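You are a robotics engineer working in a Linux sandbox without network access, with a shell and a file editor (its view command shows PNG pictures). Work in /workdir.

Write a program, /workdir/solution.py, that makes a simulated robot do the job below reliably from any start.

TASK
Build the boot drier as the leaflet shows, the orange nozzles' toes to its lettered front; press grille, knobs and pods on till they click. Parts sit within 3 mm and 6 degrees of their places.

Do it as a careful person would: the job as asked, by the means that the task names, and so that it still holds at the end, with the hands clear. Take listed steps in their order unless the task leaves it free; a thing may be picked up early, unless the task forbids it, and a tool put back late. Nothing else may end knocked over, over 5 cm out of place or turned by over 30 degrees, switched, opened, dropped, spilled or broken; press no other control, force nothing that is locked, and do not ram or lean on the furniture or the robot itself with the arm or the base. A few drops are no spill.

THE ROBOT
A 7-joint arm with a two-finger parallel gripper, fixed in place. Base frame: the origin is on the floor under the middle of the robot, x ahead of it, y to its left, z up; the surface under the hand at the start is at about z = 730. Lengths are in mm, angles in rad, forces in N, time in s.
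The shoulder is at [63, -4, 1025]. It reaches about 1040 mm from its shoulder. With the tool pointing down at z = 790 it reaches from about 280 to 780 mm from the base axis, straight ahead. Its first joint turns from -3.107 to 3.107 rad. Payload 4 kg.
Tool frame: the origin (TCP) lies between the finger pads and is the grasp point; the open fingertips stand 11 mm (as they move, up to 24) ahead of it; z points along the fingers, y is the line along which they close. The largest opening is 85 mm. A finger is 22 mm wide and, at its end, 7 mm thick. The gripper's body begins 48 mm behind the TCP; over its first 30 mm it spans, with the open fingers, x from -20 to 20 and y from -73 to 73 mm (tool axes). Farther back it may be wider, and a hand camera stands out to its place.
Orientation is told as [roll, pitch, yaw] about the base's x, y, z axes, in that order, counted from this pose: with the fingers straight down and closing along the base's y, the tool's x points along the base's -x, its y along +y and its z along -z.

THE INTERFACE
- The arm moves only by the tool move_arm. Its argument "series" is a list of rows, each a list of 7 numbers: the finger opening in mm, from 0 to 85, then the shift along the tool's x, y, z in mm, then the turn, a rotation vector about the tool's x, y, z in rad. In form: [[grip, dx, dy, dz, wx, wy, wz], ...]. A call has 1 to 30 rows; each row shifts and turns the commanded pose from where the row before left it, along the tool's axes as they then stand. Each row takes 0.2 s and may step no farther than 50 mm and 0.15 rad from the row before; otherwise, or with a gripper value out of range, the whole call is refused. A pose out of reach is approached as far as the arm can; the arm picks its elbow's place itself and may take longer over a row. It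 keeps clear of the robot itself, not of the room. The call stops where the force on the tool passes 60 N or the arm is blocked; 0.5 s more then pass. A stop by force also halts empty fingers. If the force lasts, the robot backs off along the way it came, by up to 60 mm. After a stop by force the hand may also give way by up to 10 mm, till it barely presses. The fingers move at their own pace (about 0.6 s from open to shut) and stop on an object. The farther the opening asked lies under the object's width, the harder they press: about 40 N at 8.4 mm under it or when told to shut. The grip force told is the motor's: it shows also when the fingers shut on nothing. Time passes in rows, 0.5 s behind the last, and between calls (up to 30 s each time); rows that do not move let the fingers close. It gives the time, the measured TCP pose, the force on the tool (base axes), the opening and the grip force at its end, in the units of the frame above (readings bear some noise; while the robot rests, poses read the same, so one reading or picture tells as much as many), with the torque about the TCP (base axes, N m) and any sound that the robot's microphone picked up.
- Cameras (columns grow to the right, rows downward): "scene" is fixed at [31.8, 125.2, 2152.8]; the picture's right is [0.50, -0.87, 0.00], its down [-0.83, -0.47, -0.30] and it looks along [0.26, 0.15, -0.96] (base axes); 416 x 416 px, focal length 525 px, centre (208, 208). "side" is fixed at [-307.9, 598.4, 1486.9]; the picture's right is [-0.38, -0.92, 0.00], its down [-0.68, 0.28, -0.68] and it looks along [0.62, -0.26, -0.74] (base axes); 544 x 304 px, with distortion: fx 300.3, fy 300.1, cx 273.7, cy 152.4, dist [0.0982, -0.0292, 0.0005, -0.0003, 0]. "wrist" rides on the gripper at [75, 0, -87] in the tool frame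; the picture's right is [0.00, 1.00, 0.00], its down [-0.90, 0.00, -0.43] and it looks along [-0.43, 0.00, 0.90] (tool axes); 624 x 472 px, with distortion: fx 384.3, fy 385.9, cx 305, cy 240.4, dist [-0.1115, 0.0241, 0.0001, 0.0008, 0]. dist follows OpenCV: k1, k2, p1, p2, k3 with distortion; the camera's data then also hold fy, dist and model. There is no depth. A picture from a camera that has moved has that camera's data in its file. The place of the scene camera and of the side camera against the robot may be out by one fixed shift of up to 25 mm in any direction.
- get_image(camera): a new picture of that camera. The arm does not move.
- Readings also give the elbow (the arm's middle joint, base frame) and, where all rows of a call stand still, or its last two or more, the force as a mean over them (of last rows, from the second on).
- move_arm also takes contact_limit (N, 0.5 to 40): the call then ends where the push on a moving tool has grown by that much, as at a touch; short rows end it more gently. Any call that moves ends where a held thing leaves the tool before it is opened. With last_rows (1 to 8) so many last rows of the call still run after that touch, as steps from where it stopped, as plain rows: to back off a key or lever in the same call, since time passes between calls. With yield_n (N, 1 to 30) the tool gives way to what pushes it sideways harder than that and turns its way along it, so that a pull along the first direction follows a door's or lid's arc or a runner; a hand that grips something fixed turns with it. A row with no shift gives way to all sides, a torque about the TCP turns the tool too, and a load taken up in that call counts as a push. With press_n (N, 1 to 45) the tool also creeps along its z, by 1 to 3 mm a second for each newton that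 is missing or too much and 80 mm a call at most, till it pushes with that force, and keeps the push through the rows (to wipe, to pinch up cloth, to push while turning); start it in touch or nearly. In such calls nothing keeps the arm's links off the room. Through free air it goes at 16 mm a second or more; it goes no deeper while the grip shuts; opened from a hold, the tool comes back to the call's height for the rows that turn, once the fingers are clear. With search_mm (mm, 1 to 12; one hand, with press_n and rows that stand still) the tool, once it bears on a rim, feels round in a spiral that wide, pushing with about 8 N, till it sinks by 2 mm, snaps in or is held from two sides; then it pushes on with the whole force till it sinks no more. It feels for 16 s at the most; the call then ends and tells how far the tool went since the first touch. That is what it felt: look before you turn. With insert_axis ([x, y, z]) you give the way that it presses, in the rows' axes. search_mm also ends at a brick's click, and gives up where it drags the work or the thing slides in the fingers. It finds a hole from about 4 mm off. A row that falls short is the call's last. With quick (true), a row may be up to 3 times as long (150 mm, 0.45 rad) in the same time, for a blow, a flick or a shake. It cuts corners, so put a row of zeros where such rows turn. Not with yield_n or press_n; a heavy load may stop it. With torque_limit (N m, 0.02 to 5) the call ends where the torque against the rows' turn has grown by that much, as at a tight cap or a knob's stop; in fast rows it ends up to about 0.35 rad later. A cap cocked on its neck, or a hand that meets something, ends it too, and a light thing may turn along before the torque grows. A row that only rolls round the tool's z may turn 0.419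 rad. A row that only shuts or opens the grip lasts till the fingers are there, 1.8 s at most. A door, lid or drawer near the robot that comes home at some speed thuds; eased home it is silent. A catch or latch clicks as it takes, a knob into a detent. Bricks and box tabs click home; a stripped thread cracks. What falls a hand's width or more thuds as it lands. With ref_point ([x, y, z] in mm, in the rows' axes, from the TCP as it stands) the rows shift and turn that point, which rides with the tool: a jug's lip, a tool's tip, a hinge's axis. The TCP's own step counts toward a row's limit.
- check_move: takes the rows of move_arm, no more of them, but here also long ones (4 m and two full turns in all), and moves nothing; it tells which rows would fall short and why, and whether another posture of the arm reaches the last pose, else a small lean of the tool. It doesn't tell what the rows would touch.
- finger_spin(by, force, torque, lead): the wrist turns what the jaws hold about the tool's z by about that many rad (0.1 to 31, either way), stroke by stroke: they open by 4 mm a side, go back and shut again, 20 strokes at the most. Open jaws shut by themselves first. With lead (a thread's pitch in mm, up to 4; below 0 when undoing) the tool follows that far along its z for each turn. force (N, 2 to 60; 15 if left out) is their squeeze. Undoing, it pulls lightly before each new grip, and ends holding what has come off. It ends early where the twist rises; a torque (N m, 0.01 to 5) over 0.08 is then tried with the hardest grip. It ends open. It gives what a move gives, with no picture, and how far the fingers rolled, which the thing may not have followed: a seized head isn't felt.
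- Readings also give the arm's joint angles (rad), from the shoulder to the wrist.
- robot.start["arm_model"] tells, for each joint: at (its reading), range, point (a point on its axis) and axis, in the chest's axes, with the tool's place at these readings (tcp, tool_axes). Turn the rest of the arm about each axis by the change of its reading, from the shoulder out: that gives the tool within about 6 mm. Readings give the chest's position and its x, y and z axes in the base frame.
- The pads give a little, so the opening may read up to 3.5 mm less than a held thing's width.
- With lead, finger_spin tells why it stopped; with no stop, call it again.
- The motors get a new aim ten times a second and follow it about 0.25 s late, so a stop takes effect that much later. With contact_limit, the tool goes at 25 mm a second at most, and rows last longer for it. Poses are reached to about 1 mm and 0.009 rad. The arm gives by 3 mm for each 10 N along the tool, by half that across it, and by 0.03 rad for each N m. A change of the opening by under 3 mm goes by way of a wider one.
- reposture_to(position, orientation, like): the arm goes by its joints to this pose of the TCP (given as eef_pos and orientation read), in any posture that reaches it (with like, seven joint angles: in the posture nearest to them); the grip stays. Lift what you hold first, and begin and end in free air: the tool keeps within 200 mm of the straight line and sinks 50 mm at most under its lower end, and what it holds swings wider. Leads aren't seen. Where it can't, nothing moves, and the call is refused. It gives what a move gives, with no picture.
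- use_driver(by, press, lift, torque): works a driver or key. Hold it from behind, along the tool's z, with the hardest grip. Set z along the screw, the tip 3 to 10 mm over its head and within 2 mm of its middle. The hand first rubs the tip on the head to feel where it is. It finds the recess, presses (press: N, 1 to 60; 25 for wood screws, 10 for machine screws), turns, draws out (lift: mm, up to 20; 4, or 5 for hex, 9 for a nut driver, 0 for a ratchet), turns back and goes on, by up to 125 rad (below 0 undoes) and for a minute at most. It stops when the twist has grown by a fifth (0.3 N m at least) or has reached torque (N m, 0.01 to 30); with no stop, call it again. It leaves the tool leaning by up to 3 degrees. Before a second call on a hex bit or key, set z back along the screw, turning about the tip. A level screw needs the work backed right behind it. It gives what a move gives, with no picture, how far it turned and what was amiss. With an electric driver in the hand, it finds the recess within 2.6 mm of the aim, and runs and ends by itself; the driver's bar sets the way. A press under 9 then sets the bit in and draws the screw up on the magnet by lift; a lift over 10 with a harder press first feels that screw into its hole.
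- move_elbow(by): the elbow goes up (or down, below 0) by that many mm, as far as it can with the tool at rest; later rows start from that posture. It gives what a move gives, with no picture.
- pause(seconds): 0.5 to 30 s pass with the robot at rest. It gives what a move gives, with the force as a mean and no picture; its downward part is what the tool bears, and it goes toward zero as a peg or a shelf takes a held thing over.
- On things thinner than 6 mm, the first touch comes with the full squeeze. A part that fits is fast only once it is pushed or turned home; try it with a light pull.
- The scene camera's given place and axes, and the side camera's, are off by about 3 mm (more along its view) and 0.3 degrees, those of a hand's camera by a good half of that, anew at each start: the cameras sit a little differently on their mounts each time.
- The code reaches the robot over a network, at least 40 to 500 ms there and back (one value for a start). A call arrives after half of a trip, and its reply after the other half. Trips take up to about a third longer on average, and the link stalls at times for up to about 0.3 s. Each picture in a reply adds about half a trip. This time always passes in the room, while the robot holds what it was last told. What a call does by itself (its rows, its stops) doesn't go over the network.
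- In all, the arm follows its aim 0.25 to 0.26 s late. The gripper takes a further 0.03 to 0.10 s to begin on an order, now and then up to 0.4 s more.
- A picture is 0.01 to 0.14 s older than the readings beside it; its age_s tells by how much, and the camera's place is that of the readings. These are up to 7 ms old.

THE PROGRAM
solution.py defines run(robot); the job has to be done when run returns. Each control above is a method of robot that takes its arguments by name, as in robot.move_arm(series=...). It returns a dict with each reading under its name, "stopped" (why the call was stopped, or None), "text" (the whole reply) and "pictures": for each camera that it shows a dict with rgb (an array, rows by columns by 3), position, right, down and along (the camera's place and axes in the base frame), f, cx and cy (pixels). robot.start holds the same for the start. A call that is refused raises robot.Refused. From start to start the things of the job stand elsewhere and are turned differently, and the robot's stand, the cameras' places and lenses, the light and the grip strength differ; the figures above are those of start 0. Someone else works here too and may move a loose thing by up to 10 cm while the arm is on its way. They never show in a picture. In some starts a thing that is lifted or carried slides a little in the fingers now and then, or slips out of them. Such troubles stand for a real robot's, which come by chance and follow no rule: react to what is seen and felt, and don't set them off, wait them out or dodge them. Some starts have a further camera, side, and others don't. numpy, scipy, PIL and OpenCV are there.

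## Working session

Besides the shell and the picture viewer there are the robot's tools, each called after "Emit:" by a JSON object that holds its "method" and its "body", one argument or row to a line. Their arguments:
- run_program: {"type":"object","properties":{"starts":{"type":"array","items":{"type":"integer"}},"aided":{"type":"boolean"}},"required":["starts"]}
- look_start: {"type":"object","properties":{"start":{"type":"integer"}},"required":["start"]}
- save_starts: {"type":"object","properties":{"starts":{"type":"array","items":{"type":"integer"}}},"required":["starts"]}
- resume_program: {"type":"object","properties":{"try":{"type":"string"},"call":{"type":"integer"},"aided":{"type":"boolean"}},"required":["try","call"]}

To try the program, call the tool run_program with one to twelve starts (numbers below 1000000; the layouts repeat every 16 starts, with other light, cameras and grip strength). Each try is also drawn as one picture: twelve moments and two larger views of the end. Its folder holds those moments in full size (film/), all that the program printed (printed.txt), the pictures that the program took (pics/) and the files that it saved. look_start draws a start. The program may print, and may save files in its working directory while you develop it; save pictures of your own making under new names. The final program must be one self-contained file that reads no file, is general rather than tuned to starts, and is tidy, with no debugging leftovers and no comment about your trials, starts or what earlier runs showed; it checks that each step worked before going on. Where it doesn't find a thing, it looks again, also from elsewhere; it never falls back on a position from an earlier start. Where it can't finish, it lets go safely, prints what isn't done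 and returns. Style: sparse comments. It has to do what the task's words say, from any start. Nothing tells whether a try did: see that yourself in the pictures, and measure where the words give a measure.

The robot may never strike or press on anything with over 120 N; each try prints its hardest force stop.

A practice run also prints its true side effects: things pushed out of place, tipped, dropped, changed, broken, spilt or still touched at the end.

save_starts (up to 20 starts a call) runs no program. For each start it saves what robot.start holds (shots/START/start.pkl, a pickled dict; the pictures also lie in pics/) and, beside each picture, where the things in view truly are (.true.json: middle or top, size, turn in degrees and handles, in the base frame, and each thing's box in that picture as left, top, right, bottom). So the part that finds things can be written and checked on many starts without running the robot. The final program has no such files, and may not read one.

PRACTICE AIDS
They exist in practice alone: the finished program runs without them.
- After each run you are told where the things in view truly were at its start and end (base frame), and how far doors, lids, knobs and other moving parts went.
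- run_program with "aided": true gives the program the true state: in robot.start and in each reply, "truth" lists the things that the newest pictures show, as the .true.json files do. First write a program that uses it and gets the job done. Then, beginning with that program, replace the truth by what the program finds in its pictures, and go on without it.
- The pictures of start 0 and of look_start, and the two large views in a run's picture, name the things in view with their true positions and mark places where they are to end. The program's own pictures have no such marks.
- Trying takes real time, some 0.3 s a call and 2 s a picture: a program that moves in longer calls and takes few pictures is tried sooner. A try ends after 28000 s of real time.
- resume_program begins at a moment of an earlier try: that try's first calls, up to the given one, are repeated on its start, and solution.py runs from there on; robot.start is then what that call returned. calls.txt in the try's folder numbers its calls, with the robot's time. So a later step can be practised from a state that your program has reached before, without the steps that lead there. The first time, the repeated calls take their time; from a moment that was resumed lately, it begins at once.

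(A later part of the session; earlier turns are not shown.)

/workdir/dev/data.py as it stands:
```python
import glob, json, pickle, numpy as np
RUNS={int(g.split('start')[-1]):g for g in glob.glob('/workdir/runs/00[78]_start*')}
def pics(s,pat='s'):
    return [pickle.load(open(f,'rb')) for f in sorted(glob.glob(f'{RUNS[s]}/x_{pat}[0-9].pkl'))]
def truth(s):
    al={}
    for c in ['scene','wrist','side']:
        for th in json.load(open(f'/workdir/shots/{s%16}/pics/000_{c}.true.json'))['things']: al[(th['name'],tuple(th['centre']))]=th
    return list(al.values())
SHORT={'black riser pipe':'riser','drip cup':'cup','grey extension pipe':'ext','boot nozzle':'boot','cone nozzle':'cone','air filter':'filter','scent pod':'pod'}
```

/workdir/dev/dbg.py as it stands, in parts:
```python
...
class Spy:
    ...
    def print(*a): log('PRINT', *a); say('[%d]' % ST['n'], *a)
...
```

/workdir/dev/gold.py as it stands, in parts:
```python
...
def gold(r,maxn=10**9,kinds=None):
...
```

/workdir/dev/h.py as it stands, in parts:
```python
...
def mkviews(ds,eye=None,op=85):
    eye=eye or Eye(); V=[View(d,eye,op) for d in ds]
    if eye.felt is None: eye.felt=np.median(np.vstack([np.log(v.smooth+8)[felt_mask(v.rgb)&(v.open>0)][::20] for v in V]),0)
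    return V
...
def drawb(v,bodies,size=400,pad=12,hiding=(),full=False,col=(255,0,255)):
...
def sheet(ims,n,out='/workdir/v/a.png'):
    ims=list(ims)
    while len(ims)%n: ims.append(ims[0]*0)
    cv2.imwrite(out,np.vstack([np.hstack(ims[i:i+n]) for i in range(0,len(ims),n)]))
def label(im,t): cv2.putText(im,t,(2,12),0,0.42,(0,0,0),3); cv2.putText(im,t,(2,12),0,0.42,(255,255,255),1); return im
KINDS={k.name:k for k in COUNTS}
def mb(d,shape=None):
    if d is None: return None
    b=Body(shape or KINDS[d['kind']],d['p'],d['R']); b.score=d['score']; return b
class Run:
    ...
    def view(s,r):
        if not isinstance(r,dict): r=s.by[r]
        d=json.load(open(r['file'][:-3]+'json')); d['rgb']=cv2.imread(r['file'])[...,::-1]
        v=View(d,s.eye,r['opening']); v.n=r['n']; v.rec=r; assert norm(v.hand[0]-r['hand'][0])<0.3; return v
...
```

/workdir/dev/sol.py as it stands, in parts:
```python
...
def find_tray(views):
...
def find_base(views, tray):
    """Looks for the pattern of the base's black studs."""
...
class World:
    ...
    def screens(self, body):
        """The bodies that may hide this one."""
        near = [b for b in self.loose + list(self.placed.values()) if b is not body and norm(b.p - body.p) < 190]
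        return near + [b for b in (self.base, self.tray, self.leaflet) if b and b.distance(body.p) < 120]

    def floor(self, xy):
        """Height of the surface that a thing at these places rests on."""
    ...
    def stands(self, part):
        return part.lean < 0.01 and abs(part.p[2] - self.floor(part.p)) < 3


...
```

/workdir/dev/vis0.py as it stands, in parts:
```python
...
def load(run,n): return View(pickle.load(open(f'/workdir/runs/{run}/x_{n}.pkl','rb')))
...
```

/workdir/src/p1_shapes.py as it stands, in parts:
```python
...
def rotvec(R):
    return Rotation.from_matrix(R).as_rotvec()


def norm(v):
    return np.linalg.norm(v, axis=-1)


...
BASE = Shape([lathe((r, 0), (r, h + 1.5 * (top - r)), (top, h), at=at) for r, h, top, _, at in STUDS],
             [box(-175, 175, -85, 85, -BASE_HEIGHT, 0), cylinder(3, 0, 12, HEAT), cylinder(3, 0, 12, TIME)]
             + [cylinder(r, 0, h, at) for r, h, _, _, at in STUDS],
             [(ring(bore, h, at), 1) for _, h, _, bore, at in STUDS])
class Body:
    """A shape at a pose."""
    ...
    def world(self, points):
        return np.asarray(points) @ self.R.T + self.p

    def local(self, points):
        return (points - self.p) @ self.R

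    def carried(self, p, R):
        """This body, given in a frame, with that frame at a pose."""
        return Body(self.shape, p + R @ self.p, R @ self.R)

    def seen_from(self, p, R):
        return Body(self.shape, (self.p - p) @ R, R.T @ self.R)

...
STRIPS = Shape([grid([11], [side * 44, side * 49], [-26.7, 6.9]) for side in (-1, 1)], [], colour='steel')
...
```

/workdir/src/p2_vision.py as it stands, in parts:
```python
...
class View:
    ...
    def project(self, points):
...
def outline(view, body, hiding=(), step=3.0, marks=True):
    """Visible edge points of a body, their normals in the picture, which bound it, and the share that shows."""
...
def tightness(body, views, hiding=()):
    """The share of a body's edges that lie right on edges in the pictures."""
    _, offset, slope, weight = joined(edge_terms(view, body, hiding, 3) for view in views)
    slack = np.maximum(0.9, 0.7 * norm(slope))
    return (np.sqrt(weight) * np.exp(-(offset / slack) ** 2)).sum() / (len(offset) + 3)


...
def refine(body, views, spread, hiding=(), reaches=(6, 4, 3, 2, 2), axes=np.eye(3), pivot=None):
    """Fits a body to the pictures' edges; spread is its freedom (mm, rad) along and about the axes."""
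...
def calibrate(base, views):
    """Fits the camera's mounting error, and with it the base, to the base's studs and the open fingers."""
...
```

```bash
cd /workdir/dev; cat > t23.py <<'E'
from gold import *
for s in range(16,32):
    V=mkviews(pics(s)); tr=find_tray(V); b=find_base(V,tr); c=calibrate(b,V); w=World(V,tr,c)
    for n,p,R,sc in pickle.load(open(f'found{s}.pkl','rb')): w.loose.append(Body(KINDS[n],p,R))
    t0=time.time(); d={}
    for p in w.loose:
        if w.stands(p):
            f=refine(p,V,[3,3,3,1e-4,1e-4,1e-4],w.screens(p),(3,2,2)); d.setdefault(p.shape.name,[]).append(f.p[2]-w.floor(p.p))
    a=np.concatenate(list(d.values())); print(s,'base %.2f parts med %.2f sd %.2f'%(c.p[2]-797,np.median(a),a.std()),' '.join('%s %.1f'%(k[:4],np.mean(d[k])) for k in sorted(d)),'%.1fs'%(time.time()-t0))
E
python t23.py
```

```text
16 base -0.89 parts med -0.18 sd 0.54 blue -1.0 boot -0.1 cone 0.5 cup -0.3 exte -0.1 filt -0.8 gril -0.3 pod -0.8 red  0.3 rise 0.1 0.9s
17 base -0.20 parts med 0.14 sd 0.47 blue -0.7 boot 0.0 cone 0.1 cup -0.2 exte 0.2 gril 0.7 pod -1.0 red  -0.4 rise 0.4 0.8s
18 base -0.65 parts med -0.38 sd 0.66 blue -1.0 boot -0.2 cone 0.3 cup -1.0 exte -0.5 filt -1.1 gril 0.5 pod -1.0 red  -0.7 rise 0.1 0.9s
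19 base -0.51 parts med -0.25 sd 0.55 blue -0.5 boot -0.3 cone -0.3 cup -0.1 exte -0.4 filt -1.1 gril 1.0 pod -0.6 red  -1.1 rise 0.3 0.8s
20 base -0.78 parts med -0.62 sd 0.58 blue -1.4 boot -0.2 cone -0.7 cup -0.5 exte -0.9 filt -1.0 gril 0.9 pod -1.1 red  -1.4 rise -0.6 1.0s
21 base -0.40 parts med 0.13 sd 0.41 blue -0.7 boot 0.4 cone 0.3 cup 0.0 exte 0.4 filt -0.4 pod -0.6 red  -0.1 rise 0.2 0.8s
22 base -0.52 parts med -0.54 sd 0.76 blue -1.1 boot -0.3 cone -0.3 cup -1.1 exte -0.7 filt -1.5 gril 0.7 pod -1.0 red  -1.0 rise 0.5 1.0s
23 base -0.62 parts med -0.43 sd 0.54 blue -1.1 boot -0.5 cone -0.4 cup -0.2 exte -0.8 filt -1.6 gril -0.1 pod -0.9 red  -1.0 rise -0.3 1.1s
24 base -0.69 parts med -0.22 sd 0.55 blue -1.0 boot -0.3 cone 0.1 cup -0.3 exte -0.1 filt -0.7 gril -0.2 pod -1.0 red  -1.2 rise 0.0 0.9s
25 base -0.52 parts med -0.28 sd 0.64 blue -0.3 boot -0.1 cone 0.1 cup -0.2 exte -0.3 filt -1.6 gril 0.1 pod -0.9 red  -0.4 rise -0.6 1.0s
26 base -0.57 parts med -0.28 sd 0.59 blue -1.1 boot 0.2 cone 0.2 cup -0.7 exte -0.0 filt -1.0 gril 0.3 pod -0.9 red  -1.0 rise 0.5 0.8s
27 base -1.90 parts med -1.24 sd 0.98 blue -2.6 boot -1.4 cone 0.2 cup -1.5 exte -0.8 filt -2.0 gril -0.9 pod -1.0 red  -2.3 rise -1.6 0.9s
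28 base -0.67 parts med 0.11 sd 0.53 blue -1.2 boot -0.4 cone 0.3 cup 0.4 exte 0.4 filt -0.6 gril 0.0 pod -0.5 red  -0.2 rise 0.3 0.9s
29 base -0.72 parts med 0.10 sd 0.57 boot 0.1 cone 0.2 cup -0.4 exte -0.3 filt -0.5 gril 0.7 pod -0.6 rise 0.4 0.9s
30 base -0.36 parts med -0.08 sd 0.44 blue -0.9 boot -0.1 cone 0.2 cup 0.1 exte -0.1 filt -0.2 gril 0.6 pod -0.6 red  -0.7 rise 0.2 0.9s
31 base -0.97 parts med -0.09 sd 0.51 blue -1.0 boot 0.2 cone 0.4 cup -0.4 exte -0.4 filt -0.4 gril 0.2 pod -1.0 red  -0.9 rise 0.2 0.8s
```

```bash
cd /workdir
cd dev; cat > t24.py <<'E'
from h import *
G=pickle.load(open('gold.pkl','rb')); ims=[]
for n in G:
    r=Run(n); r.eye.error=G[n]; prev=None
    for x in r.rec:
        if 'pick' in x['tag']: prev=x
        elif 'hover' in x['tag']:
            a,b=r.view(prev),r.view(x); h=mb(x['hold']); part=h.carried(*a.hand)
            m=np.zeros(a.open.shape,np.uint8)
            for pc in part.shape.pieces: cv2.fillConvexPoly(m,cv2.convexHull(a.project(part.world(pc)).astype(np.int32)),1)
            fa=refine(part,[a],[3,.3,3,.003,.05,.003],(),(7,5,3,2),a.hand[1],a.hand[0]).seen_from(*a.hand)
            fb=refine(fa.carried(*b.hand),[b],[3,.3,3,.003,.05,.003],(),(7,5,3,2),b.hand[1],b.hand[0]).seen_from(*b.hand)
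            d=fb.p-fa.p; t=tightness(fa.carried(*b.hand),[b])/tightness(fa.carried(*a.hand),[a])
            if t<0.8 or norm(d)>1.2:
                print(n,x['n'],h.shape.name,'%.2f'%t,d,np.degrees(rotvec(fb.R@fa.R.T)).round(1),prev['opening'],x['opening'])
                ims+=[label(drawb(v,[fa.carried(*v.hand)],260,40),'%s %d'%(n[-1],v.n)) for v in (a,b)]
            prev=x
sheet(ims[:24],6)
E
python t24.py; grep -B12 -A6 "slipped" ../runs/009_start4/log.txt | cut -c1-220; tail -22 ../runs/009_start2/log.txt | cut -c1-250
```

```text
009_start0 80 red knob 0.77 [-1.07 -0.01  0.98] [-0.   0.3  0. ] 27.8 27.2
009_start0 94 red knob 0.93 [-1.37  0.01  1.12] [-0.  -0.3 -0. ] 27.2 27.2
009_start0 294 riser 0.92 [-0.3  -0.12  1.4 ] [ 0.   0.6 -0. ] 34.8 34.8
009_start0 319 riser 0.84 [ 0.5  -0.02 -1.99] [-0.  -0.9  0. ] 34.9 34.9
009_start0 343 riser 0.87 [ 1.59 -0.04 -0.54] [-0.   0.4 -0. ] 34.5 34.5
009_start0 579 cone 0.91 [ 0.84  0.13 -2.1 ] [ 0.  -0.3  0. ] 39.1 39.1
009_start0 602 cone 0.75 [ 3.46  0.37 -0.73] [-0.1  0.7 -0. ] 37.6 37.6
009_start0 626 boot 1.00 [-1.25 -0.14  1.04] [ 0.  -0.9 -0. ] 39.6 39.6
009_start2 111 filter 0.88 [ 0.92  0.16 -0.76] [-0.   5.9  0. ] 35.0 35.0
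009_start2 210 pod 0.95 [ 0.47  0.1  -1.27] [-0. -2. -0.] 22.2 22.2
009_start2 389 riser 0.40 [ 2.06 -0.03  0.56] [0.  1.9 0. ] 34.7 34.4
009_start2 403 riser 1.07 [0.01 0.12 2.42] [-0.1  1.2  0. ] 34.4 34.4
009_start2 475 riser 0.47 [1.62 0.23 1.35] [-0.1  1.9  0. ] 34.0 34.0
009_start2 488 riser 0.67 [0.76 0.19 1.54] [-0.1  1.4  0. ] 34.0 34.0
009_start2 638 cup 0.50 [-0.63  0.03 -2.39] [ 0.  -1.3 -0. ] 56.8 56.3
009_start4 176 pod 0.79 [ 0.01 -0.    0.37] [ 0.   1.3 -0. ] 22.0 22.0
009_start4 298 riser 0.88 [ 0.47  0.04 -1.63] [-0.  -0.7 -0. ] 34.7 34.7
009_start4 321 riser 0.88 [ 0.9  -0.12  0.83] [-0.   1.1 -0. ] 34.8 34.8
009_start4 432 cup 0.47 [-0.49 -0.01 -1.42] [ 0.  -0.9  0. ] 57.9 57.8
009_start4 483 extension 0.95 [-0.25 -0.    1.48] [-0.   0.8 -0. ] 34.9 34.9
009_start4 529 cone 0.75 [ 2.62 -0.22  0.32] [0.1 0.1 0. ] 39.0 39.0
009_start4 576 boot 0.84 [-2.15 -0.04  0.04] [-0.  -1.8  0. ] 39.7 39.8
009_start6 179 blue knob 0.94 [ 0.8  -0.02 -0.9 ] [ 0.   0.7 -0. ] 27.6 27.6
009_start6 241 blue knob 0.88 [ 1.26 -0.03 -1.48] [ 0.   0.9 -0. ] 27.5 27.5
009_start6 303 blue knob 1.13 [ 0.82 -0.   -0.98] [ 0.   0.8 -0. ] 27.1 27.1
81 127s  track d [0. 0. 0.] rot [0. 0. 0.] sc0.79
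87 134s    . {'contact_limit': 6.0} [389.7, 448.5, 836.0] F [-0.4, 0.2, 0.6] op 27.8  stopped in row 3: the force on the tool changed by as much as was asked; the commanded pose now lies on the ro 
87 134s  low [ 0.3  0.2 19. ] [ 0.4 -0.8 16.3] [ 0.5  0.5 15.5] [-0.8  0.4 15.4] [ 0.6 -0.9 13.9] [ 0.7 -0.5 11.5]! lean0.1
88 139s    . {'press_n': 10, 'search_mm': 5, 'insert_axis': [np.float64(-0.0009999998333333412), np.float64(0.001999997666667684), np.float64(0.9999975000017084)]} [388.0, 448.9, 824.3] F [0.8, -0.4, 0.9] op 27.8 snap st
89 140s    . {'contact_limit': 4} [388.0, 448.9, 824.3] F [0.4, 0.5, 1.2] op 27.8  stopped in row 1: the force on the tool changed by as much as was asked; the commanded pose now lies on the ro 
90 141s    . {'contact_limit': 6.0} [388.0, 448.9, 824.3] F [-0.6, 0.2, 0.0] op 27.8  stopped in row 1: the force on the tool changed by as much as was asked; the commanded pose now lies on the ro 
90 141s  low [-0.8 -0.  -0.2]! lean0.2
94 145s  placed vs held [ 0.21 -0.05  0.17] vs seat [-0.63 -0.08  0.  ] sc0.72 
94 145s == filter
94 145s  plan filter p[336.9 378.3 740.8] lean0.0 yaw0.0 sc1.00 tilt0 beta0 op 54 roll2.5 
97 149s  sight d [-0.2 -0.3 -0. ] sc1.00
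104 160s  hold [ 0.67 -0.09 34.74] vs plan [ 0.67 -0.09  0.64] vs seen [ 0.45 -0.5  -0.  ] rot [0.2 0.2 0.2] sc0.73
106 163s PRINT filter: it slipped out of the fingers
138 207s stock 18 of 18 []
138 207s == filter
138 207s  plan filter p[337.1 377.3 740.8] lean0.0 yaw-0.0 sc1.00 tilt0 beta0 op 54 roll4.6 
141 219s  sight d [-0.2  0.4  0. ] sc0.93
148 229s  hold [-1.45 -0.1  34.89] vs plan [-1.45 -0.1   0.79] vs seen [-1.15  0.06 -0.  ] rot [ 0.2 -0.3 -0.1] sc0.68
152 235s  track d [0. 0. 0.] rot [0. 0. 0.] sc0.68
653 1237s  low [1.3 1.6 0.9] lean0.6
657 1242s  placed vs held [-0.21 -0.25 -0.93] vs seat [1.09 1.33 0.  ] sc0.65 
657 1242s == front left cup
657 1242s  plan cup p[ 52.5 511.5 738.7] lean0.0 yaw0.0 sc0.78 tilt0 beta0 op 76 roll3.9 
660 1250s  sight d [ 0.8 -0.4  0. ] sc0.57
667 1262s  hold [-0.8  -0.12 25.11] vs plan [-0.8  -0.12 -0.2 ] vs seen [-0.53 -1.55 -0.  ] rot [-0.1 -0.  -0.2] sc0.69
672 1274s  track d [0. 0. 0.] rot [0. 0. 0.] sc0.69
684 1289s    . {'contact_limit': 6.0} [335.5, 449.2, 893.2] F [0.0, -0.4, 0.0] op 57.9  stopped in row 3: the force on the tool changed by as much as was asked; the commanded pose now lies on the ro 
684 1289s  low [-0.6  0.3 76.8] [ 0.7  0.4 74.3] [-0.4 -0.1 73.5] [ 0.5 -0.5 71.9] [-0.2  0.5 72.4] [-0.8 -0.4 59.7] [-0.2 -0.7 57. ] [-0.4  0.8 54.8] [ 0.4  0.2 52.8] [ 0.2 -1.3 52.7] [-0.7  0.2 51.3] [ 0.2  0.9 49.6]! lean0.2
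685 1294s    . {'press_n': 10, 'search_mm': 5, 'insert_axis': [np.float64(-0.003999989333341866), np.float64(0.0019999826666989334), np.float64(0.9999900000273332)]} [335.8, 449.0, 844.3] F [-0.9, -0.3, 0.0] op 57.9  stopped in row 2: it sank and bea
686 1296s    . {'contact_limit': 4} [335.8, 449.0, 844.3] F [-0.3, -0.7, -0.3] op 57.9  stopped in row 1: the force on the tool changed by as much as was asked; the commanded pose now lies on the ro 
687 1297s    . {'contact_limit': 6.0} [335.8, 449.0, 844.3] F [-0.2, 0.5, 0.4] op 57.9  stopped in row 1: the force on the tool changed by as much as was asked; the commanded pose now lies on the ro 
687 1297s  low [0.5 0.7 0.7]! lean0.2
691 1302s  placed vs held [ 0.18  0.01 -0.71] vs seat [0.73 0.7  0.  ] sc0.72 
691 1302s == front right cup
691 1302s  plan cup p[647.1 -96.2 726.6] lean0.0 yaw-0.0 sc0.97 tilt0 beta0 op 76 roll2.3 
694 1310s  sight d [-0.1  1.2  0. ] sc0.59
701 1323s  hold [-0.97 -0.15 26.28] vs plan [-0.97 -0.15  0.96] vs seen [ 0.06  0.7  -0.01] rot [-0.2  0.   0.4] sc0.76
702 1325s PRINT front right cup: no clear way
704 1331s    . {} [589.7, -10.0, 874.2] F [-0.7, 0.6, 0.6] op 0.3 thud stopped in row 10: the held thing left the tool; the commanded pose is now the measured one 
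705 1332s PRINT Stopped: it slipped out of the fingers
705 1332s PRINT Not done: front right cup, left extension, right extension, left cone, right cone, left boot, right boot.
```

View /workdir/v/a.png

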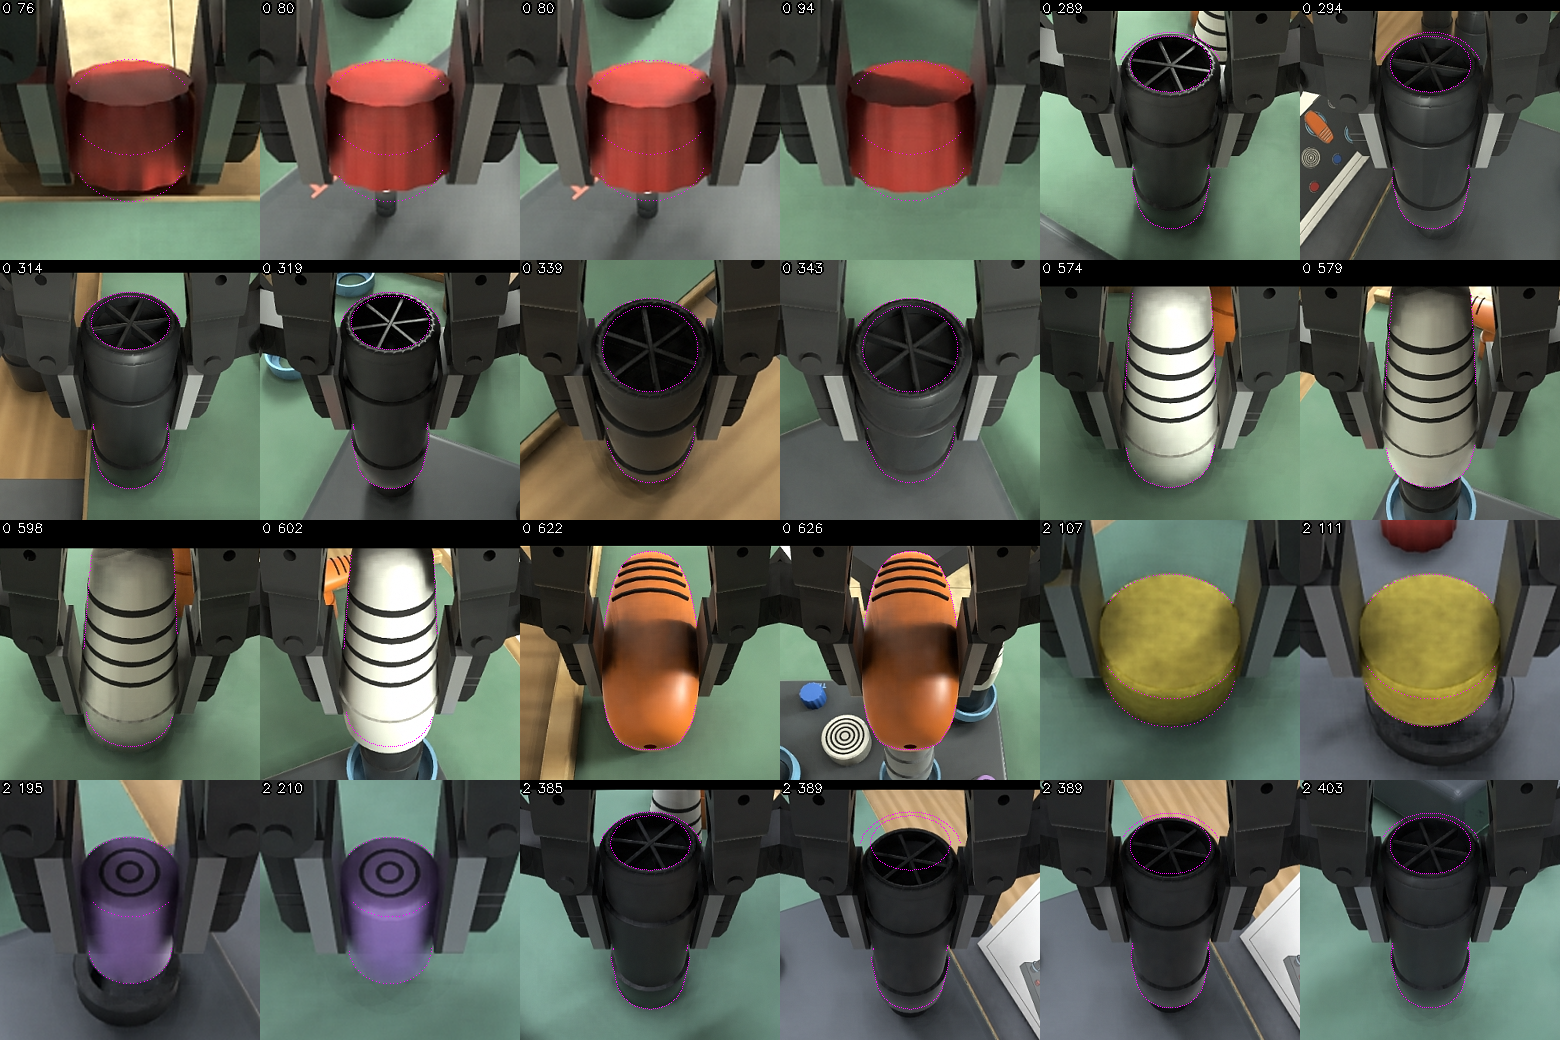

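```bash
cd /workdir/dev; cat > t25.py <<'E'
from h import *
G=pickle.load(open('gold.pkl','rb')); n='009_start0'; r=Run(n); r.eye.error=G[n]
k=[mb(d) for d in r.by[69]['loose'] if d['kind']=='red knob'][0]; k.p[2]=730; print(k.p, mb(r.by[69]['tray'],BASE).local(k.p))
ims=[]
for x in r.rec[:19]:
    v=r.view(x)
    if outline(v,k)[3]>0.5: ims.append(label(drawb(v,[k],300,22),str(v.n)))
sheet(ims,5)
E
python t25.py; grep -i "red\|knob" ../runs/009_start0/log.txt | head -5 | cut -c1-200
```

```text
[ -3.4  475.27 730.  ] [-341.65 -195.6   -10.  ]
43 70s == blue knob
43 70s  plan blue knob p[293.1 268.  740. ] lean0.0 yaw-0.0 sc1.00 tilt0 beta0 op 46 roll5.2 
66 111s == red knob
66 111s  plan red knob p[ -3.4 475.3 728. ] lean0.0 yaw-0.2 sc0.86 tilt0 beta0 op 46 roll2.2 
87 154s    . {'press_n': 10, 'search_mm': 5, 'insert_axis': [np.float64(0.01199971200207359), np.float64(-0.004999619172512667), np.float64(0.9999155017900246)]} [347.9, 413.9, 822.2] F [0.7, 0.3, 1.4
```

View /workdir/v/a.png

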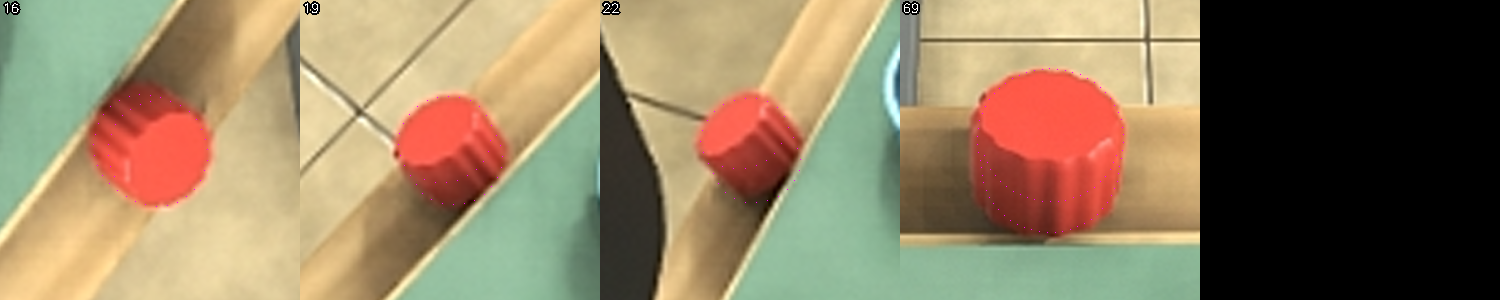

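```bash
cd /workdir; wc -l src/* dev/*.py; ls runs | tail -20
```

```text
   235 src/p1_shapes.py
   265 src/p2_vision.py
   299 src/p3_find.py
   159 src/p4_move.py
   202 src/p5_plan.py
   278 src/p6_job.py
     7 dev/build.py
    10 dev/data.py
    63 dev/dbg.py
    55 dev/gold.py
    45 dev/h.py
    39 dev/lib0.py
    63 dev/old_survey.py
  1438 dev/sol.py
    18 dev/t1.py
    18 dev/t10.py
    11 dev/t11.py
    30 dev/t12.py
    40 dev/t13.py
    18 dev/t14.py
    19 dev/t15.py
    11 dev/t16.py
    25 dev/t17.py
    27 dev/t18.py
     9 dev/t19.py
    19 dev/t2.py
    11 dev/t20.py
    19 dev/t21.py
     5 dev/t22.py
     9 dev/t23.py
    18 dev/t24.py
     8 dev/t25.py
    25 dev/t3.py
    21 dev/t4.py
    32 dev/t5.py
     3 dev/t6.py
     9 dev/t7.py
     7 dev/t8.py
    24 dev/t9.py
   107 dev/vis0.py
    20 dev/x_servo.py
  3721 total
007_start17
007_start18
007_start19
008_start20
008_start21
008_start22
008_start23
008_start24
008_start25
008_start26
008_start27
008_start28
008_start29
008_start30
008_start31
009_start0
009_start2
009_start4
009_start6
010_start0
```

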